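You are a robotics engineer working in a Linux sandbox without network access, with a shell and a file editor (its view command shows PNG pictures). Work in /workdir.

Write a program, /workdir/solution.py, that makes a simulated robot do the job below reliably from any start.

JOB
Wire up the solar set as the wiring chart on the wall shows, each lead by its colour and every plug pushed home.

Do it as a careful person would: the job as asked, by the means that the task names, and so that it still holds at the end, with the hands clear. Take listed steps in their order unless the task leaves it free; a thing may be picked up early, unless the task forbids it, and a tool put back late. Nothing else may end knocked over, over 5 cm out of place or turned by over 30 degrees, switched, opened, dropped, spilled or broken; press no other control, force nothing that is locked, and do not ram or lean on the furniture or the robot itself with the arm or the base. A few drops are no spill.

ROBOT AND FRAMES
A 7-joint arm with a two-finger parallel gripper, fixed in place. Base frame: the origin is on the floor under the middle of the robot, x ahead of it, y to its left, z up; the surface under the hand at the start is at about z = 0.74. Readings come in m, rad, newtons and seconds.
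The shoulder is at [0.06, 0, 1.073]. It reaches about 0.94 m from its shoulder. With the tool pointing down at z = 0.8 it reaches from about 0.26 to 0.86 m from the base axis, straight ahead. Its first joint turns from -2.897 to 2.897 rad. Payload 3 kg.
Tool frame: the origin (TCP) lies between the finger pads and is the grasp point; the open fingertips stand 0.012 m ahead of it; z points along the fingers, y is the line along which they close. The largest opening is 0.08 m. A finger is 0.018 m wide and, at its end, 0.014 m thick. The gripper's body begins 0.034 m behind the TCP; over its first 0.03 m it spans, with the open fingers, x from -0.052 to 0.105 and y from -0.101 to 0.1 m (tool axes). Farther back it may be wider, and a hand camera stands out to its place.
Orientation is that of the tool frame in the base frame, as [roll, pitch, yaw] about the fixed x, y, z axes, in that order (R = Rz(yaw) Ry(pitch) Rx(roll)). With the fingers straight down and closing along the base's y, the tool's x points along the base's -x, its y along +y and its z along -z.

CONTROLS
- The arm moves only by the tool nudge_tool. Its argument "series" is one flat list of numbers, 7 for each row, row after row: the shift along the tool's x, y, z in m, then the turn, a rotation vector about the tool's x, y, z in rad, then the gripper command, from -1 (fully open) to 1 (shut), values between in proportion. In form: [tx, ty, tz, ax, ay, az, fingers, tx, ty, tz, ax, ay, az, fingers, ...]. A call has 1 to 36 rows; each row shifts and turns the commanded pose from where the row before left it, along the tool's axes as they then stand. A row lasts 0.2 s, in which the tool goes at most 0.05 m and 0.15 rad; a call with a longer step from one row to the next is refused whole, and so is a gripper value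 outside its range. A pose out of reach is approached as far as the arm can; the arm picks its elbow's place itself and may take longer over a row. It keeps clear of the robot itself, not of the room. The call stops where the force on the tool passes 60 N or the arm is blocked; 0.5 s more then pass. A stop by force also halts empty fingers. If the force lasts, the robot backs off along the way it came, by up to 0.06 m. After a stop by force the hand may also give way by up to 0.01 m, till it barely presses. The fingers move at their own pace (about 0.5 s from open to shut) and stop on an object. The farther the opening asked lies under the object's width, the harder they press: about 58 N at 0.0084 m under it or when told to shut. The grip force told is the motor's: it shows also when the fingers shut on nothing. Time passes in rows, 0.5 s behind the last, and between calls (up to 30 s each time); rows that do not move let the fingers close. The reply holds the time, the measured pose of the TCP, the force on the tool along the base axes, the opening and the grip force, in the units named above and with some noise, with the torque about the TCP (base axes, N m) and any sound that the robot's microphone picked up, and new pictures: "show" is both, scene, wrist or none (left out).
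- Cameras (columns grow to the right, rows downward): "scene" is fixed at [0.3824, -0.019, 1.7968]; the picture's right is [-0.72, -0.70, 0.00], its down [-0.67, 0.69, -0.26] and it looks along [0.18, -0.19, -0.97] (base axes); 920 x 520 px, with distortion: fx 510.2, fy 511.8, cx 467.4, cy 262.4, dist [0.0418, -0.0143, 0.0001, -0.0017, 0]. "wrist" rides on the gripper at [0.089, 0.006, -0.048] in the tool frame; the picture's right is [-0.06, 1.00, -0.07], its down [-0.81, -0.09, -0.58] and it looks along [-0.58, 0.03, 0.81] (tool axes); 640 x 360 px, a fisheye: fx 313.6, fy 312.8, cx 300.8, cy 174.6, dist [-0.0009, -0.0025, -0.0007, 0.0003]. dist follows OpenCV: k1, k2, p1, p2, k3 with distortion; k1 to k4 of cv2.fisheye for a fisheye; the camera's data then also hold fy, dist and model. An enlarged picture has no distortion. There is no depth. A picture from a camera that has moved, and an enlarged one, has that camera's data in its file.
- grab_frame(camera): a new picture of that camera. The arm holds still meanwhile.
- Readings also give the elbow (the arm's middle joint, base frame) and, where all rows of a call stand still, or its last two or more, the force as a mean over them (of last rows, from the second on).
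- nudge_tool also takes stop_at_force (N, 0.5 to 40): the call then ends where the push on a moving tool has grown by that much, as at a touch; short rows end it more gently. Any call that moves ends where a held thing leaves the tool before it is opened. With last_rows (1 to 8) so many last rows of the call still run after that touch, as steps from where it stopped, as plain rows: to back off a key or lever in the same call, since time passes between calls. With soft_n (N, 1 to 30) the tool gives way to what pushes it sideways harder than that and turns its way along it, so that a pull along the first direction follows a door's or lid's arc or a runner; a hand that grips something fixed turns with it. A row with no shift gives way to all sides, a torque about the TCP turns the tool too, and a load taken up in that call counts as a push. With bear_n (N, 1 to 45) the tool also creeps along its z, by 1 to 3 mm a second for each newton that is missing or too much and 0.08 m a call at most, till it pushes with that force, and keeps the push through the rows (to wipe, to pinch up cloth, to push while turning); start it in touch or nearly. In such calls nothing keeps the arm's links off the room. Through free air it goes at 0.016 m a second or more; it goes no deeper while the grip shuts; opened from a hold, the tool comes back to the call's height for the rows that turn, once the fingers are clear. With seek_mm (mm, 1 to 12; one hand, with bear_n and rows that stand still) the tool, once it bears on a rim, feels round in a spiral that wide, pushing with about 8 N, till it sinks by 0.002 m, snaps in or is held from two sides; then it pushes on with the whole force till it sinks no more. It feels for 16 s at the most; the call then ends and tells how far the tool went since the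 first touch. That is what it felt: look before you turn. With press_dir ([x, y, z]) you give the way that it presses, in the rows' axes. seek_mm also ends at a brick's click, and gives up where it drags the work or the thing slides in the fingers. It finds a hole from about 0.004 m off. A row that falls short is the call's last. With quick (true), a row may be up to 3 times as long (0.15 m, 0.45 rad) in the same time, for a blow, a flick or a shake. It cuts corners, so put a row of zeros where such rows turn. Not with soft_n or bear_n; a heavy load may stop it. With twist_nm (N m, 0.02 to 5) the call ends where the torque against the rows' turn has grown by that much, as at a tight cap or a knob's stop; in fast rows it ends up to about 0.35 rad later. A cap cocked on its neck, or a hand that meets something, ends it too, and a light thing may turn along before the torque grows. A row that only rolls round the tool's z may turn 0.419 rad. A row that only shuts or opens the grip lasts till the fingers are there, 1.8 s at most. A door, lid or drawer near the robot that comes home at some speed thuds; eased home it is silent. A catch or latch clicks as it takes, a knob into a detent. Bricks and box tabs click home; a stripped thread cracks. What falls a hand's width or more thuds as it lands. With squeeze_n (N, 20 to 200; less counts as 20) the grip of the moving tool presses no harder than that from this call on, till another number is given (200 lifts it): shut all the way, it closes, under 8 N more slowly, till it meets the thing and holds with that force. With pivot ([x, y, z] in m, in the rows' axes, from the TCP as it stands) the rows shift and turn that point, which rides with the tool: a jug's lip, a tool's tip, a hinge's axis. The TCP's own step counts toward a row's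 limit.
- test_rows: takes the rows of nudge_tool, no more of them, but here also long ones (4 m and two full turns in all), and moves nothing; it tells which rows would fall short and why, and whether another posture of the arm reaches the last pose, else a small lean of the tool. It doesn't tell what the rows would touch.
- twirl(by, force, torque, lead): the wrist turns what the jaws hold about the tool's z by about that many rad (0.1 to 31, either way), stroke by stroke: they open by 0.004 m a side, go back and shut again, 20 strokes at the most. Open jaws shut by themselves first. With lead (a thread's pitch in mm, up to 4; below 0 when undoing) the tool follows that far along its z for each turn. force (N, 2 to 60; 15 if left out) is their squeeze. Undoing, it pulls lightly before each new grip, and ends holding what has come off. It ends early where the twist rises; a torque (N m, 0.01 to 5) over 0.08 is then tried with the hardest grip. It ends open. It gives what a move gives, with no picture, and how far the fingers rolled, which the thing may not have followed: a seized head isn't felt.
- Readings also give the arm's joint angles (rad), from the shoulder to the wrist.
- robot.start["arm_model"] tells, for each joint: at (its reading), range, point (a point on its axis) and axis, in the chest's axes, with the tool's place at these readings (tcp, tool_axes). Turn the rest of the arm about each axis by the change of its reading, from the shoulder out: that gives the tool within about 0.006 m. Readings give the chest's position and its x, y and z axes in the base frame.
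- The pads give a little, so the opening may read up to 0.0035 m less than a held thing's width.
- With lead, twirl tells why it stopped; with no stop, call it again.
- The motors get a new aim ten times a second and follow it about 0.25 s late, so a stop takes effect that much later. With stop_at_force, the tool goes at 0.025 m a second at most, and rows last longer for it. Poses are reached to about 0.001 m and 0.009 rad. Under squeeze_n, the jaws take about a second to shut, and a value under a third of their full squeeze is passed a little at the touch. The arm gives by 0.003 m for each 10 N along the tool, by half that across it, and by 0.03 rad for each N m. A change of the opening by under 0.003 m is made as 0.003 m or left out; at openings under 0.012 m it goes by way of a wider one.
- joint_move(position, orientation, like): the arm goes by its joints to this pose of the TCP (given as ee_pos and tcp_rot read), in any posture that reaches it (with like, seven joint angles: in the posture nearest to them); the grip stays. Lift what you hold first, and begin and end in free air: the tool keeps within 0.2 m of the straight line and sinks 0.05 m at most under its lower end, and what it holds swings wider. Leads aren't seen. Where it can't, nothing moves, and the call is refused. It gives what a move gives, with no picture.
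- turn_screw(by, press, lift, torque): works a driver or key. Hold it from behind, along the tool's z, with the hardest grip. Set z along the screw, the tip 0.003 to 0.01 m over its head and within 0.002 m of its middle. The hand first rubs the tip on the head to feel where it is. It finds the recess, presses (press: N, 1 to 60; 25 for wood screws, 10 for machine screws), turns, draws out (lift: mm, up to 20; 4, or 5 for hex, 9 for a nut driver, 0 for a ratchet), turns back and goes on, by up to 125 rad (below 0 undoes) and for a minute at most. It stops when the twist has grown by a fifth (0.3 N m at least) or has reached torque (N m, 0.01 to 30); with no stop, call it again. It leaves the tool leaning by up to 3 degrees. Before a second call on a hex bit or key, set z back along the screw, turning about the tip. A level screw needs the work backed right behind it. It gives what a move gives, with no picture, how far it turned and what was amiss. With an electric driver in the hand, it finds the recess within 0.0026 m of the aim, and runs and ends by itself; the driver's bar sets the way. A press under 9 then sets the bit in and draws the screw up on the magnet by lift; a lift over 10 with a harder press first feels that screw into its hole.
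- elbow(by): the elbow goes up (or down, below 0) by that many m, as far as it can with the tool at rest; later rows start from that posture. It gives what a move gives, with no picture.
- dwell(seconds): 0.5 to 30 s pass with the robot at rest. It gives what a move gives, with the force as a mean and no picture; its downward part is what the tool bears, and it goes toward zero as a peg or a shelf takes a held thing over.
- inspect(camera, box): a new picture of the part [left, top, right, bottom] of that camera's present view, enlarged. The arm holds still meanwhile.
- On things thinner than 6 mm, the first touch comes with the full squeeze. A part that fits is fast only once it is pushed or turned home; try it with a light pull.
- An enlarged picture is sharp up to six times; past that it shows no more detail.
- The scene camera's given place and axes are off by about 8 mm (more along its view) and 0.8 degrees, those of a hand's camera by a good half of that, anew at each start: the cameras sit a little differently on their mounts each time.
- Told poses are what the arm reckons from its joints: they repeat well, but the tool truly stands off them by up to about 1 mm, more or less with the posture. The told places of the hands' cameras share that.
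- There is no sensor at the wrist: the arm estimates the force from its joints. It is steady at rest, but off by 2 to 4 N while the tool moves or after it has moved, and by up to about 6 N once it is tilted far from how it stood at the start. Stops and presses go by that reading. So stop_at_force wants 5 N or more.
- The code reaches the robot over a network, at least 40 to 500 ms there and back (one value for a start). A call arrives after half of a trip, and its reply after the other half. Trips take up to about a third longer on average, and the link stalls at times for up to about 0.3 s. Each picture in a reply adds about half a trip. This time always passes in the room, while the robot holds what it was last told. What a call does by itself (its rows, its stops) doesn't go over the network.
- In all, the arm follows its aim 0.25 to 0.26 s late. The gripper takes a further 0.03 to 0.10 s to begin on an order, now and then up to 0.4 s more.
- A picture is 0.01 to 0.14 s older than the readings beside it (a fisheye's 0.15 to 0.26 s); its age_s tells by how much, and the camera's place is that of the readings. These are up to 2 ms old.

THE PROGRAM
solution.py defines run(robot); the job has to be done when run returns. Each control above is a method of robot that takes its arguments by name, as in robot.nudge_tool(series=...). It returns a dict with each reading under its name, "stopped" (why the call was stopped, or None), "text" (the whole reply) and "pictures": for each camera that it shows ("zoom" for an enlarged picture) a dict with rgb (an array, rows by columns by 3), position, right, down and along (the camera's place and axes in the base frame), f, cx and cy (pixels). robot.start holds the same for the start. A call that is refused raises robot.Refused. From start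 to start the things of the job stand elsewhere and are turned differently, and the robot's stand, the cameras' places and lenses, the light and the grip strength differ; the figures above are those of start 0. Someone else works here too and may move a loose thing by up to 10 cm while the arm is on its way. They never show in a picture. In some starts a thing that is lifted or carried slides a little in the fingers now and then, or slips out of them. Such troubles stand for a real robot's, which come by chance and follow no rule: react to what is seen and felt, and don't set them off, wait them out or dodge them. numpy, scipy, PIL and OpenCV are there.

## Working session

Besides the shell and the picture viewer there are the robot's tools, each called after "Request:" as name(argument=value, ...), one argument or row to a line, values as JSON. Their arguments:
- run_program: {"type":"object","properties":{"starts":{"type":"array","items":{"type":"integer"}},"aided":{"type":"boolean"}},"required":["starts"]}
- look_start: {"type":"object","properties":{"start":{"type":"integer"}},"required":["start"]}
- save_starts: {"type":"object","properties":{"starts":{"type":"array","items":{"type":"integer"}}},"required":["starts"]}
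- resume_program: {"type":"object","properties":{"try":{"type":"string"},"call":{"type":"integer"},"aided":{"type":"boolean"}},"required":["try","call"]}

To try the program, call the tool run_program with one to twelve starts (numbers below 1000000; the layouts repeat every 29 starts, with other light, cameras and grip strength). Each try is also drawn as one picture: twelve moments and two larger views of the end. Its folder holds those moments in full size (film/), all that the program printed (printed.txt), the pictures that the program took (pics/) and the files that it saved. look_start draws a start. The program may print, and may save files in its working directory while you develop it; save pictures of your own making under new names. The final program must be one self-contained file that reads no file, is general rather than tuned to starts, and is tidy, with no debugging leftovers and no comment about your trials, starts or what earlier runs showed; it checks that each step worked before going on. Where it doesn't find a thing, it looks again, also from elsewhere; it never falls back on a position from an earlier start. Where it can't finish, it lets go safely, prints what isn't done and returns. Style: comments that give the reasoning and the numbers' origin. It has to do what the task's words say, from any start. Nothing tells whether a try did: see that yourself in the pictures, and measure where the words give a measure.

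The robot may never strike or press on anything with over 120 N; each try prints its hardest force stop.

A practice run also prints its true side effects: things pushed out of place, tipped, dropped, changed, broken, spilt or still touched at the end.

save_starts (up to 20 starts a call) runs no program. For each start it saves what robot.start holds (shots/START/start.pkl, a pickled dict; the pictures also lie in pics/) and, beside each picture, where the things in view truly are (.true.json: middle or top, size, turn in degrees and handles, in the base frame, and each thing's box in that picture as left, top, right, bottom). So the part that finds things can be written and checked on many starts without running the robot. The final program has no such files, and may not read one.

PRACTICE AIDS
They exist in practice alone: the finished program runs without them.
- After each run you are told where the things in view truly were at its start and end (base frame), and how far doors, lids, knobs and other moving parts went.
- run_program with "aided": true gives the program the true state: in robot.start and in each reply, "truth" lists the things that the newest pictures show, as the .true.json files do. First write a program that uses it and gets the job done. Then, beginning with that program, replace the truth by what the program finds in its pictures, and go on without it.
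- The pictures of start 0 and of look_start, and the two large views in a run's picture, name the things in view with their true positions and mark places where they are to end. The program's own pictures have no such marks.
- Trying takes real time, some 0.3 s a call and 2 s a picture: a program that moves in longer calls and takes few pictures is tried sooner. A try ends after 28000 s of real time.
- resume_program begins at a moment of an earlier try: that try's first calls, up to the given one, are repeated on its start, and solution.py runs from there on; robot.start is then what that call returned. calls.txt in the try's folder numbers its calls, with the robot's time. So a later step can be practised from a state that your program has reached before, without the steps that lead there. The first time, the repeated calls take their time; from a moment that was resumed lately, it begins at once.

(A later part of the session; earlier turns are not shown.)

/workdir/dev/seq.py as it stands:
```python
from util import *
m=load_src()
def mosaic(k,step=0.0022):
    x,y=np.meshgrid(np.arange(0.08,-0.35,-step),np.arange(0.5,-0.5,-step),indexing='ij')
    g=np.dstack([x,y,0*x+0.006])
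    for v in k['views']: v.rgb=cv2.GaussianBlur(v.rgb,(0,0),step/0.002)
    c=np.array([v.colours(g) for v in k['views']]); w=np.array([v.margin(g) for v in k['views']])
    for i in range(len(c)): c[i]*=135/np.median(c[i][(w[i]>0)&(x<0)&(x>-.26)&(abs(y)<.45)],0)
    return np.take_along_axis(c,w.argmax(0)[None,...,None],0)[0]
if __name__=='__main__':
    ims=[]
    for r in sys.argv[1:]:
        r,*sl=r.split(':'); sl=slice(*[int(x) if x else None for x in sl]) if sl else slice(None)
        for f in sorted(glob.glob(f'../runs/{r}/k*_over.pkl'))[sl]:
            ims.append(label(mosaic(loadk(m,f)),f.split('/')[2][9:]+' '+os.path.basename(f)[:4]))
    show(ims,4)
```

```bash
cd /workdir/dev; python3 summ.py 034; python3 seq.py 034_start192:0:32
```

```text
175 t=1183 YWYWGRGR [-1, 3, 0, 5, 0, 0, -2, -1] 
       r7'12 Cw1 r5'12 Cg1 y2'13 Ty3~~~<k27  cannot follow the way> Ty7~~~<k28  cannot follow the way> Ty11~~~<k29  cannot follow the way> Ty1h~~~<k30  cannot follow the way> Ty0h~~~<k31  cannot follow the way> Ty15(OOR) y0'9 Cg1 Cw1 Tg3 g6'11 Tg1h g4'10 w1'13(OOR) Tw9 w3'10
176 t=1049 YWYWGRGR [-1, 1, 0, 2, -1, 0, -1, -1] 
       r7'20 Cw1 r5'17 y2'17 y0'19 Tw1 Cg1 Cw1 g6'19 g4!48<k39 e plug did not go home> g4'34 w1(OOR)[AS a pose is out of reach]<k47 e plug did not go home> w1'10 Tw7 w3'20
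177 t=1003 YWYWGRGR [-1, -1, -1, 1, -1, -1, -1, -1] 
       Tg3 y0'20 Cr3 y2'20 r7'21 r5'25 Cw1 Cg1 w1'19 Tw7 w3'16 g6(OOR)[AS a pose is out of reach]<k45 e plug did not go home> g6'24 Tg7(STOP k52) g4'21
178 t=823 YWYWGRGR [1, -2, 0, 1, 1, 0, 1, 0] 
       y0~~~'4 Cg3 y2'6 Cg5 r5'5 Tr13 r7'7 g6'3 Tg13 g4'4 w1'4 Tw9 w3'7
179 t=767 YWYWGRGR [-1, -1, 2, -2, -1, 0, -1, -1] 
       r7'19 Cw1 r5'20 Cg1 y2'19 y0'20 w1'19 w3'19 Tg5 g6'20 Tg11 g4'20
180 t=1573 YWYWGRGR [-1, -1, 0, 3, 0, 0, -1, -1] 
       Tw1 y0'25 y2'24 r5'25 Tr21 Tr1 Tr1h Tr1 Tr1h Tr3 Tr1h Tr1h Tr1h Tr5 Tr1h Tr7(STOP k55) Tr0h r7'22 Cg3 Cw1 g6'26 Tg1 g4'22 w1'24 Tw15 Tw15 w3'21
185 t=1283 YWYWGRGR [0, 4, 1, 4, 0, 1, 1, 0] 
       Tw1 Tg1<k13 came down on something> Tg1<k15 came down on something> Tg5(STOP k17) r7'9 Tr1 Tr1<k25 came down on something> Tr1<k27 came down on something> Tr7(STOP k29)<k29 s now the measured one> Tr13(STOP k31) r5'9 y2'10 Ty15 y0'11 Cg1 Cw1 g6'11 Tg1 g4'7 w1'8 Tw9 w3'5
189 t=947 YWYWGRGR [0, -1, 0, 1, 1, 0, 0, 2] 
       Tg1 y0'10 y2'8 Cw1 r5'10 Tr21 r7'9 Cg1 Cw1 w1'10 Tw11 Tw7 Tw3 w3'10 g6'12 Tg9 g4'10
191 t=1057 YWYWGRGR [0, -2, -1, 3, -1, 0, 0, -1] 
       Tw1 r7'6 Cw1 Tr3 r5'2 Ty1 Cg1 Ty7 Ty1 y2'6 Ty21 y0'7 Cw1 g6'5 Tg1 g4'4 w1'4 Tw25(STOP k59)(STOP k59) Tw5 w3'4
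192 t=2608 YWYWGRGR [0, 3, 0, 3, 1, 0, 0, 1] 
       r7'18 Tr1h r5'18 y0'19 Ty11 Ty9 Ty9 Ty9 Ty11 Ty7 Ty5 Ty1{thud} Ty1 Ty1 Ty7 Ty5(STOP k47) Ty1 Ty5 Ty9 Ty5 Ty5(STOP k57)(STOP k57) Ty7 Ty9 Ty11(STOP k63) Ty13 Ty7(STOP k67) Ty15 Ty5 Ty9 Ty9 Ty9 Ty15 Ty17 Ty21 Ty5(STOP k85)<k85 s now the measured one> Ty25 Ty11(STOP k89) Ty1h Cg5 y2'16 Tw7 w1'17 Tw7 Tw3 w3'17 g6(OOR)<k113 a pose is out of reach> g6'18 Tg9 Tg11 Tg7 g4'17
199 t=1553 YWYWGRGR [-1, -2, 0, -2, -1, -1, -1, 0] 
       Tr9 r5'35 Tr23 r7'22 Cw1h Cg1 Tw1 Cy13 Cw1 w1'28 Tw1 Cy11(STOP k75) Cg1<k80 came down on something> w3!48<k85 e plug did not go home> w3'21(OOR) Cg9 y2'31 Ty1 Ty3 y0'25 Tg5 g6'24 Tg7 g4'30
202 t=986 YWYWGRGR [1, -2, -1, 0, 0, 1, 0, 0] 
       Tw5 y0'9 y2'11 Tr9 Tr1 r7'7 Tr9 Tr5 r5'9 Cw1 g6'9 Tg7 g4'8 Tw1 w1'11 Tw7 w3'9
```

View /workdir/tmp/m.jpg

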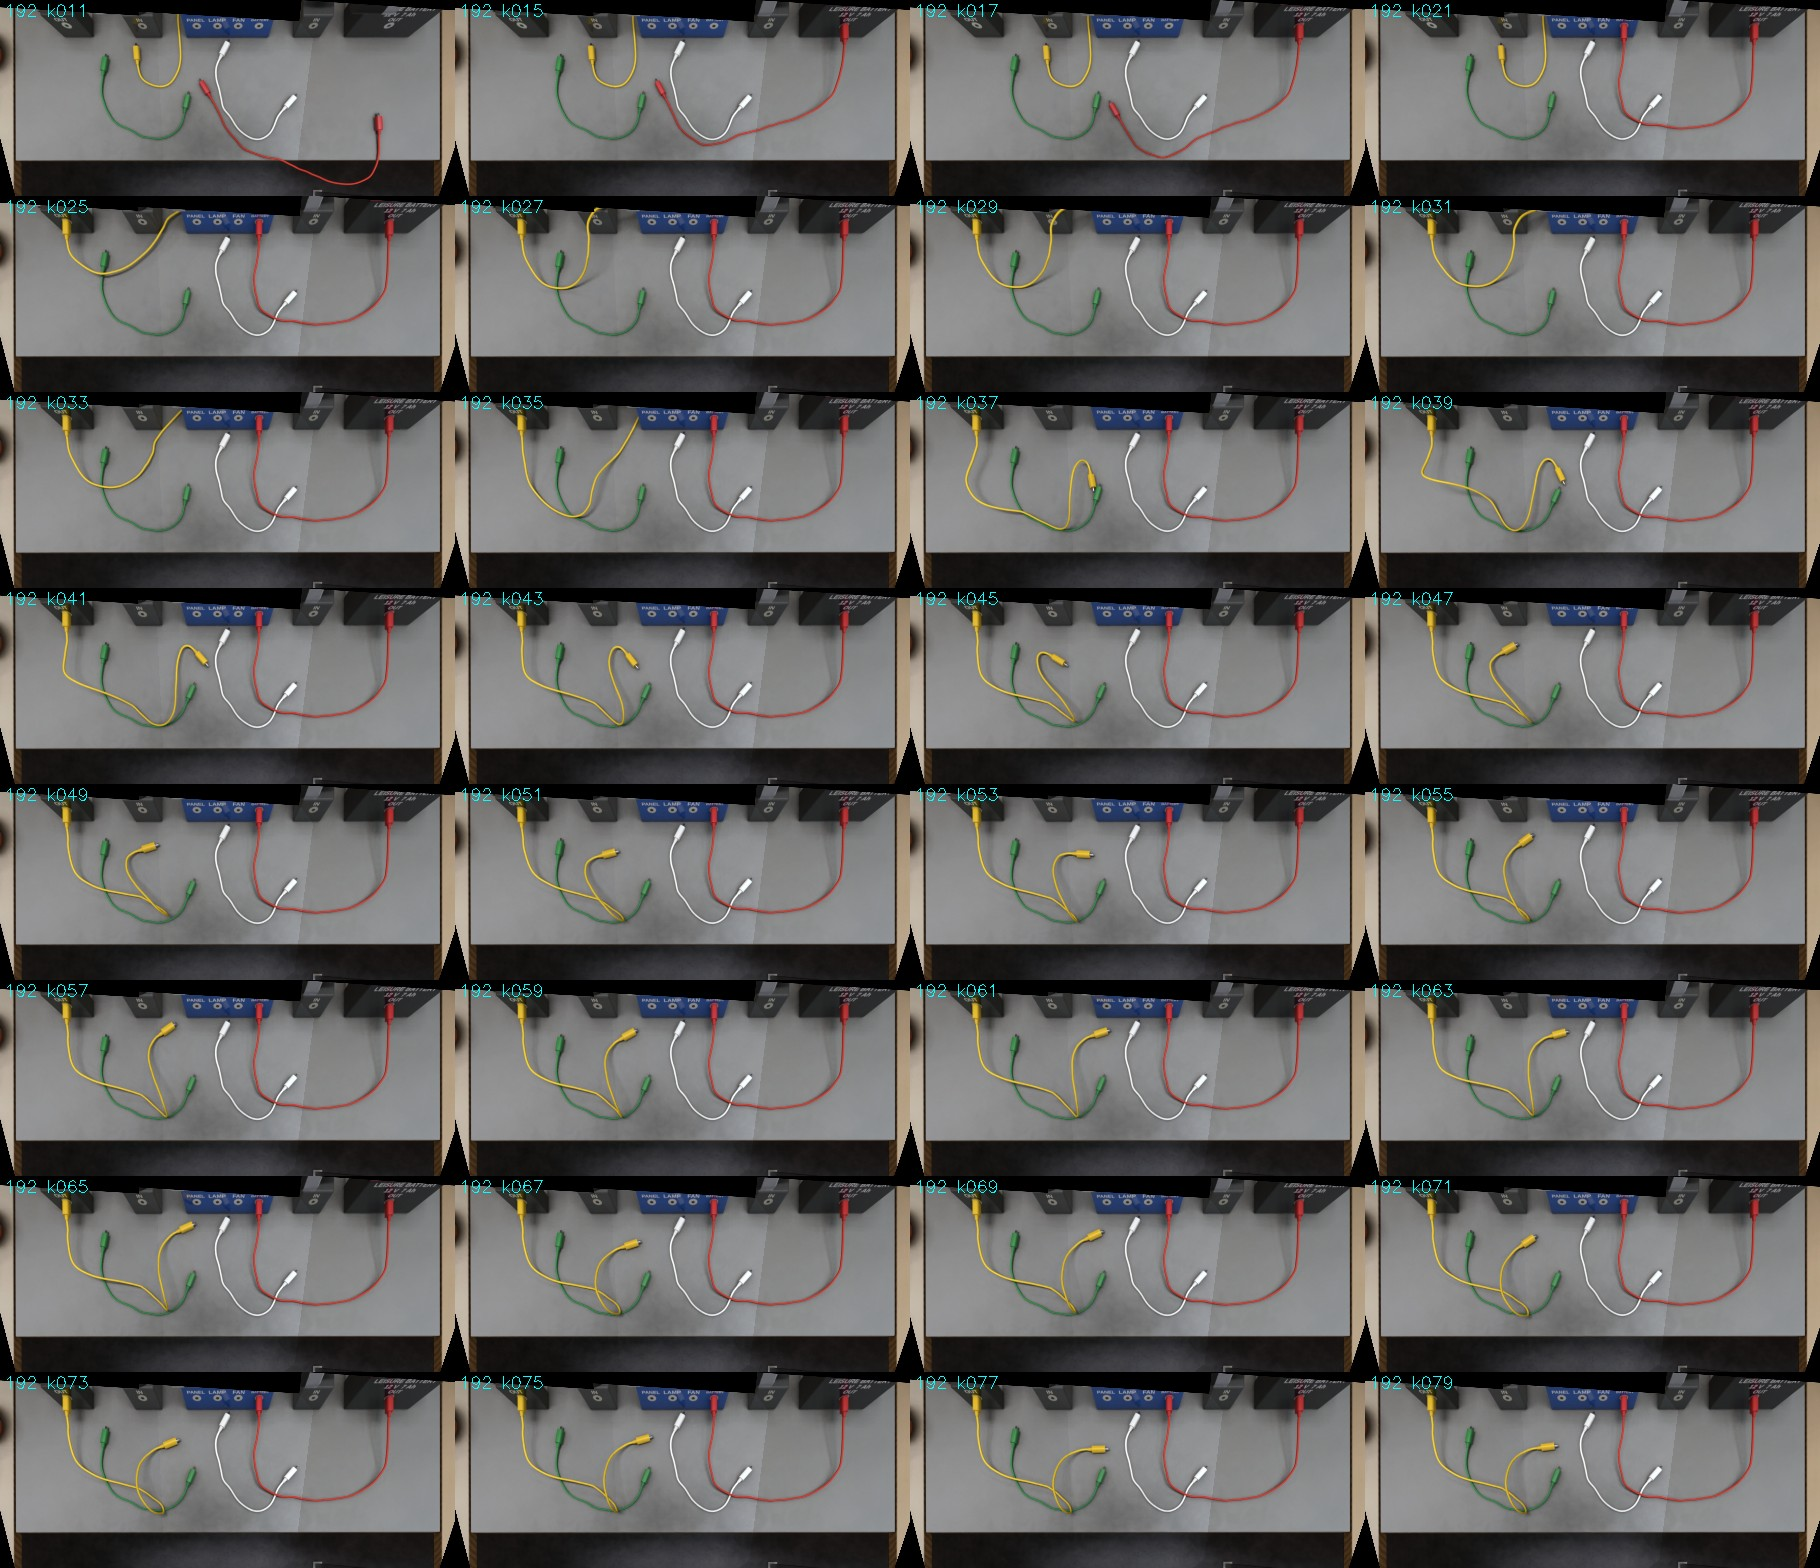

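```bash
cd /workdir/dev; python3 seq.py 034_start180:4:18 034_start185:1:11; awk '/== k53/,/== k81/' ../runs/034_start192/trace.txt | grep -E "^==|^tug" | sed -E 's/^(== k[0-9]+).* (y\([^)]*\)).*/\1 \2/; s/tug yellow end \[[^]]*\]//' | paste - - | cut -c1-150; awk '/== k27/,/== k59/' ../runs/034_start180/trace.txt | grep -E "^==|^tug" | sed -E 's/^(== k[0-9]+).* (r\([^)]*\)).*/\1 \2/; s/tug red end \[[^]]*\]//' | cut -c1-150
```

```text
== k53 y(-73,120,-92,0.09)	 index 9 spot [-0.075  0.166] goal [-0.14  0.18] [-44. -44.  10.   9.] avoid []
== k55 y(-42,147,-53,0.10)	 index 5 spot [-0.057  0.166] goal [-0.125  0.15 ] [-26. -26.  10.  -9.] avoid []
== k57 y(-26,131,-53,0.11)	 index 5 spot [-0.041  0.15 ] goal [-0.125  0.14 ] [-26. -26.  28.  -9.] avoid []
== k59 y(-39,118,-60,0.10)	 index 7 spot [-0.057  0.148] goal [-0.14  0.14] [-28. -28.  10.  -7.] avoid []
== k61 y(-35,80,-71,0.10)	 index 9 spot [-0.053  0.121] goal [-0.14  0.14] [-25. -25.  28. -10.] avoid []
== k63 y(-37,73,-73,0.11)	 index 11 spot [-0.059  0.122] goal [-0.155  0.15 ] [-22. -22.  10. -13.] avoid []
== k65 y(-32,90,-64,0.10)	 index 13 spot [-0.069  0.141] goal [-0.155  0.17 ] [-33. -33.  28.   0.] avoid []
== k67 y(-69,112,-72,0.09)	 index 7 spot [-0.081  0.145] goal [-0.125  0.14 ] [-39. -39.  10. -31.] avoid []
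== k69 y(-49,94,-64,0.10)	 index 15 spot [-0.092  0.154] goal [-0.155  0.19 ] [-32. -32.  10. -10.] avoid []
== k71 y(-62,141,-55,0.11)	 index 5 spot [-0.076  0.161] goal [-0.125  0.15 ] [-52. -52.  28.  17.] avoid []
== k73 y(-76,126,-68,0.10)	 index 9 spot [-0.094  0.167] goal [-0.125  0.15 ] [-56. -56.  10. -14.] avoid []
== k75 y(-67,87,-73,0.09)	 index 9 spot [-0.082  0.129] goal [-0.14  0.14] [-35. -35.  10.  -0.] avoid []
== k77 y(-89,86,-88,0.08)	 index 9 spot [-0.093  0.132] goal [-0.14  0.15] [-49. -49.  28.  14.] avoid []
== k79 y(-84,98,-82,0.09)	 index 15 spot [-0.107  0.169] goal [-0.14  0.2 ] [-48. -48.  10. -13.] avoid []
== k81 y(-76,100,-81,0.08)	
== k27 r(-120,-378,-99,0.26)
 index 1 spot [-0.12  -0.374] goal [-0.185 -0.33 ] [-100. -100.   10.  100.] avoid []
== k29 r(-202,-336)
== k30 r(-201,-359)
== k31 r(-165,-312,-63,0.29)
 index 1h spot [-0.166 -0.308] goal [-0.215 -0.32 ] [-63. -63.  10.  -7.] avoid []
== k33 r(-207,-316)
== k34 r(-206,-320)
== k35 r(-206,-325,-91,0.25)
 index 1 spot [-0.206 -0.32 ] goal [-0.185 -0.33 ] [-66. -66.  10.  66.] avoid []
== k37 r(-207,-344)
== k38 r(-199,-359)
== k39 r(-176,-317,-64,0.25)
 index 1h spot [-0.177 -0.312] goal [-0.215 -0.32 ] [-64. -64.  10.  -6.] avoid []
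== k41 r(-209,-323,-77,0.22)
 index 3 spot [-0.212 -0.308] goal [-0.2  -0.33] [-105. -105.   10.  100.] avoid []
== k43 r(-183,-302,-34,0.29)
 index 1h spot [-0.185 -0.299] goal [-0.215 -0.32 ] [-35. -35.  10. -35.] avoid []
== k45 r(-209,-327,-77,0.19)
 index 1h spot [-0.21  -0.322] goal [-0.185 -0.33 ] [-78. -78.  10.  78.] avoid []
== k47 r(-181,-325,-55,0.22)
 index 1h spot [-0.183 -0.32 ] goal [-0.215 -0.32 ] [-55. -55.  10. -15.] avoid []
== k49 r(-210,-327,-74,0.19)
 index 5 spot [-0.216 -0.303] goal [-0.2  -0.33] [-79. -79.  28.  79.] avoid []
== k51 r(-167,-324)
== k52 r(-166,-328)
== k53 r(-175,-318,-48,0.22)
 index 1h spot [-0.181 -0.317] goal [-0.215 -0.32 ] [-48. -48.  10. -22.] avoid []
== k55 r(-209,-323,-76,0.18)
 index 7 spot [-0.22 -0.29] goal [-0.185 -0.31 ] [-57. -57.  10. -13.] avoid []
== k57 r(-176,-325,-54,0.08)
 index 0h spot [-0.176 -0.325] goal [-0.215 -0.33 ] [-55. -55.  10.  20.] avoid []
== k59 r(-212,-327,-68,0.07)
```

View /workdir/tmp/m.jpg

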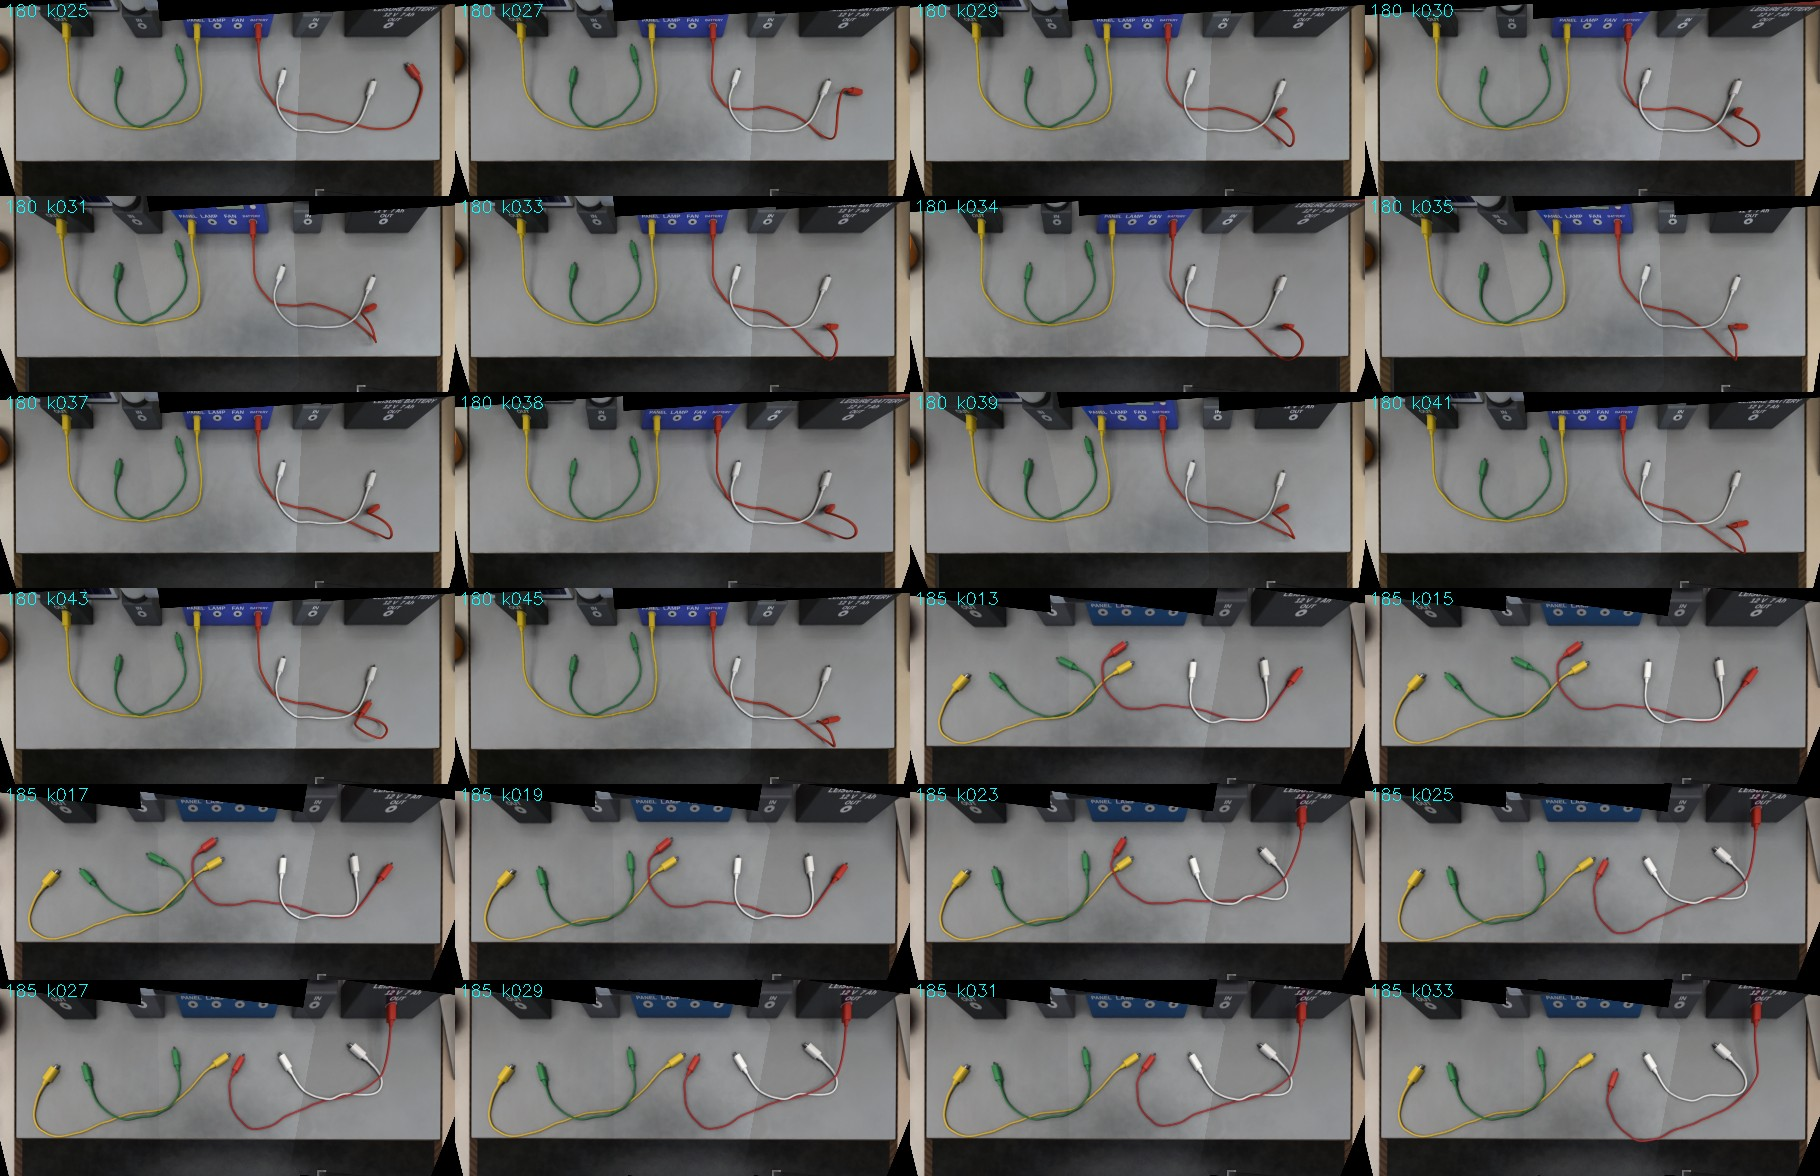

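```bash
cd /workdir/runs; awk '/== k13/,/== k19/; /== k23/,/== k33/' 034_start185/trace.txt | cut -c1-260; awk '/== k27/,/== k34/' 034_start175/trace.txt | grep -E "^tug|^move|grip" | cut -c1-260;  awk '/== k27/,/== k34/' 034_start175/trace.txt | grep -A1 -E "^tug" | grep test_rows | cut -c1-120; awk '/== k39/,/== k43/; /== k47/,/== k51/' 034_start176/trace.txt | cut -c1-400
```

```text
== k13 t=114 ........ out [] y(-127,388,-40,0.08) y(-94,30,-59,0.14) g(-123,308,43,0.14) g(-84,156,62,0.15) r(-53,42,-53,0.15) r(-113,-346,-37,0.15) w(-100,-120,-5,0.10) w(-96,-277,4,0.13)
tug green end [-0.084  0.157] index 1 spot [-0.084  0.152] goal [-0.125  0.14 ] [ 37.  37.  10. -37.] avoid []
  SETBACK the hand came down on something [-0.0882  0.1471  0.0259] [-1.5503 -0.1909  1.9   ] 0.0245

== k15 t=147 ........ out [] y(-127,388,-41,0.08) y(-94,29,-59,0.15) g(-123,308,44,0.14) g(-84,156,62,0.16) r(-53,41,-53,0.15) r(-113,-346,-37,0.15) w(-100,-120,-5,0.10) w(-97,-278,4,0.13)
tug green end [-0.084  0.157] index 1 spot [-0.084  0.152] goal [-0.125  0.14 ] [ 37.  37.  10. -37.] avoid []
  SETBACK the hand came down on something [-0.0887  0.1482  0.0257] [-0.506   0.3376  3.4   ] 0.0245

== k17 t=180 ........ out [] y(-127,388,-41,0.08) y(-94,30,-59,0.15) g(-123,308,43,0.14) g(-84,156,62,0.14) r(-53,42,-53,0.16) r(-113,-345,-37,0.15) w(-100,-120,-5,0.10) w(-96,-277,4,0.13)
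tug green end [-0.084  0.157] index 5 spot [-0.095  0.136] goal [-0.125  0.12 ] [ 52.  52.  28. -52.] avoid []
move: stopped in row 2: the held thing left the tool; the commanded pose is now the measured one [] [0.271, 0.791, 0.473, 1.988, 0.49, 0.204, -1.555]
  tug grip [-0.0971  0.1319  0.0187] 0.0037 3.5
  tug end 0.0037 3.2

== k19 t=228 ........ out [] y(-127,389,-40,0.08) y(-94,30,-55,0.15) g(-124,309,16,0.20) g(-91,114,6,0.13) r(-54,41,-49,0.17) r(-113,-345,-37,0.15) w(-101,-119,-6,0.11) w(-97,-277,3,0.14)
== k23 t=299 .......R out [-1] y(-127,388,-40,0.07) y(-94,30,-53,0.16) g(-124,308,16,0.18) g(-91,114,6,0.12) r(-56,38,-30,0.14) w(-101,-124,15,0.11) w(-77,-283,39,0.09)
tug red end [-0.056  0.039] index 1 spot [-0.061  0.039] goal [-0.11 -0.02] [-6. -6. 10.  6.] avoid []
  tug grip [-0.0658  0.041   0.0162] 0.0136 15.7
  tug end 0.0133 16.3

== k25 t=350 .......R out [-1] y(-127,389,-34,0.07) y(-96,15,-54,0.15) g(-124,309,16,0.19) g(-91,114,9,0.11) r(-104,-21,-26,0.10) w(-100,-125,28,0.11) w(-76,-284,45,0.07)
tug red end [-0.104 -0.021] index 1 spot [-0.109 -0.021] goal [-0.125 -0.06 ] [-1. -1. 10.  1.] avoid []
  SETBACK the hand came down on something [-0.1131 -0.0203  0.0263] [ 0.7563 -1.5323  0.8   ] 0.0245

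== k27 t=383 .......R out [0] y(-126,388,-34,0.06) y(-96,15,-54,0.16) g(-125,308,16,0.18) g(-91,113,9,0.12) r(-104,-23,-28,0.10) w(-100,-125,28,0.12) w(-76,-284,45,0.07)
tug red end [-0.104 -0.023] index 1 spot [-0.109 -0.023] goal [-0.125 -0.06 ] [-4. -4. 10.  4.] avoid []
  SETBACK the hand came down on something [-0.1137 -0.0235  0.0284] [0.1323 0.2872 3.6   ] 0.0245

== k29 t=416 .......R out [-1] y(-126,388,-34,0.06) y(-95,14,-54,0.16) g(-124,308,16,0.18) g(-91,113,9,0.12) r(-103,-24,-29,0.10) w(-100,-125,29,0.12) w(-76,-284,45,0.07)
tug red end [-0.104 -0.025] index 7 spot [-0.134 -0.008] goal [-0.14 -0.05] [-24. -24.  10. -11.] avoid []
  tug grip [-0.1375 -0.0067  0.0166] 0.0048 16.3
move: stopped in row 3: the held thing left the tool; the commanded pose is now the measured one [] [0.401, 0.532, 0.096, 2.089, -0.232, 0.361, 0.394]
  SETBACK stopped in row 3: the held thing left the tool; the commanded pose is now the measured one [-0.1381 -0.0145  0.0797] [-0.8571  0.2557  0.7   ] 0.0017

== k31 t=462 .......R out [-1] y(-126,388,-34,0.06) y(-96,14,-54,0.16) g(-124,308,16,0.18) g(-91,113,9,0.11) r(-101,-23,-35,0.12) w(-100,-125,28,0.11) w(-76,-284,45,0.08)
tug red end [-0.102 -0.023] index 13 spot [-0.159  0.   ] goal [-0.2  -0.06] [ 2.  2. 10. 19.] avoid []
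move: stopped in row 2: the held thing left the tool; the commanded pose is now the measured one [] [0.382, 0.634, 0.117, 2.154, -0.084, 0.197, -0.234]
  tug grip [-0.1645 -0.0005  0.0163] 0.0027 53.0
  tug end 0.0027 52.8

== k33 t=510 .......R out [0] y(-126,388,-33,0.06) y(-96,15,-54,0.15) g(-124,309,16,0.18) g(-91,113,9,0.11) r(-138,-45,-19,0.07) w(-100,-125,29,0.11) w(-76,-284,45,0.07)
tug yellow end [-0.154  0.379] index 3 spot [-0.169  0.379] goal [-0.155  0.33 ] [ 25.  25.  28. -25.] avoid []
tug yellow end [-0.154  0.379] index 7 spot [-0.189  0.379] goal [-0.14  0.26] [ 29.  29.  10. -64.] avoid []
tug yellow end [-0.154  0.379] index 11 spot [-0.209  0.377] goal [-0.2  0.3] [32. 32. 10.  3.] avoid []
tug yellow end [-0.154  0.379] index 1h spot [-0.159  0.379] goal [-0.11  0.34] [ 25.  25.  28. -25.] avoid []
tug yellow end [-0.154  0.379] index 0h spot [-0.154  0.379] goal [-0.11  0.2 ] [ 24.  24.  28. -59.] avoid []
tug yellow end [-0.154  0.379] index 15 spot [-0.228  0.373] goal [-0.2   0.25] [10. 10. 28. 35.] avoid []
  tug grip [-0.2334  0.373   0.0162] 0.0035 7.2
move: None ['out of reach, approached as far as the arm can: row 5 (row 5: joint 6, 7 at its end (1 is at the shoulder); short by 0.036 m and 0.0 rad)'] [0.241, 0.166, 1.372, 2.21, -2.8, -0.576, 2.077]
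  grip [-1.7  0.2 -0.9] open -1.5 roll 0 [0.771, 0.817, 0.899, 2.402, -2.255, 0.539, 1.805]
tug green end [-0.102  0.129] index 1 spot [-0.107  0.129] goal [-0.17 -0.02] [ -1.  -1.  10. -69.] avoid [1]
  tug grip [-0.112   0.1281  0.0144] 0.0128 16.2
tug white end [-0.116 -0.128] index 1 spot [-0.121 -0.127] goal [-0.215 -0.04 ] [-11. -11.  10.  46.] avoid [6]
  tug grip [-0.1261 -0.1269  0.0145] 0.0128 17.5
tug green end [-0.166 -0.025] index 3 spot [-0.17  -0.011] goal [-0.14 -0.01] [-62. -62.  10.  27.] avoid []
  tug grip [-0.172  -0.007   0.0175] 0.0125 16.8
  grip [-0.8  1.4 -0.9] open -1.2 roll 0 [0.489, 0.703, 0.642, 2.234, -2.058, 0.435, 1.962]
tug green end [-0.086  0.095] index 1h spot [-0.088  0.091] goal [-0.11  0.01] [ 48.  48.  28. -13.] avoid []
  tug grip [-0.0907  0.0878  0.0218] 0.0125 17.6
  grip [-2.  -0.3 -1.1] open -1.2 roll 0 [1.056, 0.585, 0.274, 2.211, 1.468, 0.19, -2.231]
  grip [-1.6  0.4 -1.1] open -1.2 roll 0 [1.216, 0.457, -0.11, 2.403, 1.525, 0.464, -2.501]
move: None ['out of reach, approached as far as the arm can: row 6 (row 6: joint 5, 6 at its end (1 is at the shoulder); short by 0.011 m and 0.0 rad)'] [0.934, 0.173, 0.775, 1.969, 2.855, -0.576, -2.861]
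tug white end [-0.168 -0.085] index 9 spot [-0.178 -0.042] goal [-0.14  0.04] [-79. -79.  10.  44.] avoid []
  tug grip [-0.178  -0.0365  0.0147] 0.0032 15.3
  grip [-2.4  0.3 -1.2] open -1.2 roll 0 [0.983, 0.674, 0.367, 2.405, 0.361, -0.41, -0.553]
test_rows: would fall short: row 2, 3, 4, 5, 6, 7 (row 2: the arm would meet the robot's body; short by 0.103 m and 0.0 
test_rows: would fall short: row 4 (row 4: the arm would meet the robot's body; short by 0.015 m and 0.0 rad; another po
test_rows: would fall short: row 2, 3, 4, 5, 6 (row 2: the arm would meet the robot's body; short by 0.081 m and 0.0 rad
test_rows: would fall short: row 2 (row 2: the arm would meet the robot's body; short by 0.097 m and 0.0 rad; another po
test_rows: would fall short: row 6 (row 6: the arm would meet the robot's body; short by 0.104 m and 0.576 rad; another 
== k39 t=614 Y.Y..RGR out [-2, -1, 0, -2, -1] g(-118,88,64,0.15) w(-206,-53,34,0.08) w(-71,-231,0,0.08)
plug_in green [-0.1183  0.0882] 65 -> 4
  close [(array([-1. , -0.1]), 0, 0.05)]
  grip [-1.7 -1.4 -1.3] open -1.0 roll 0 [0.202, 0.773, 0.468, 2.002, 0.468, 0.335, -1.765]
    push stuck 48 [-2.5 -0.1  2.3] -10.0:0/0 -8.0:0/0 -6.7:4/2 -5.9:6/2 -5.4:10/2 -4.7:16/2 -4.3:19/3 -3.8:21/2 -3.8:25/1 -3.4:29/3 -3.3:30/2 -3.2:35/1 -2.9:41/2 -2.6:48/2 -2.6:48/2 -2.5:46/1
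  SETBACK the plug did not go home [-0.1088  0.0084  0.0797] [ 1.7855 -1.3008 -1.6   ] 0.011

== k43 t=708 Y.Y..RGR out [-2, 0, 0, -1, -1] g(-90,10,19,0.09) w(-206,-53,35,0.07) w(-71,-231,0,0.08)
== k47 t=782 Y.Y.GRGR out [-1, 0, -1, 0, -2, -1] w(-206,-53,35,0.08) w(-71,-231,0,0.08)
plug_in white [-0.2069 -0.0537] 35 -> 1
  close [(array([-0.1, -0.2]), 1, 0.05)]
  grip [-1.8 -0.3 -0.9] open -1.4 roll 0 [0.52, 0.576, -0.056, 2.194, 1.461, 0.396, -2.26]
move: None ['out of reach, approached as far as the arm can: row 1 (row 1: joint 5, 6 at its end (1 is at the shoulder); short by 0.003 m and 0.0 rad)'] [0.836, 1.141, 0.133, 0.958, 2.813, -0.586, -2.77]
  at socket: a pose is out of reach
  SETBACK the plug did not go home [-0.1087  0.1755  0.0805] [ 2.1889 -2.054  -1.8   ] 0.0106
test_rows: would fall short: row 2 (row 2: joint 5, 6 at its end (1 is at the shoulder); short by 0.078 m and 0.0 rad; another posture of the arm reaches the last pose) [0.955, 0.885, 0.047, 1.557, 2.482, -0.262, -2.278]

== k51 t=869 Y.Y.GRGR out [-1, 0, -1, 0, -1, -1] w(-90,176,0,0.07) w(-155,-81,-78,0.07)
```

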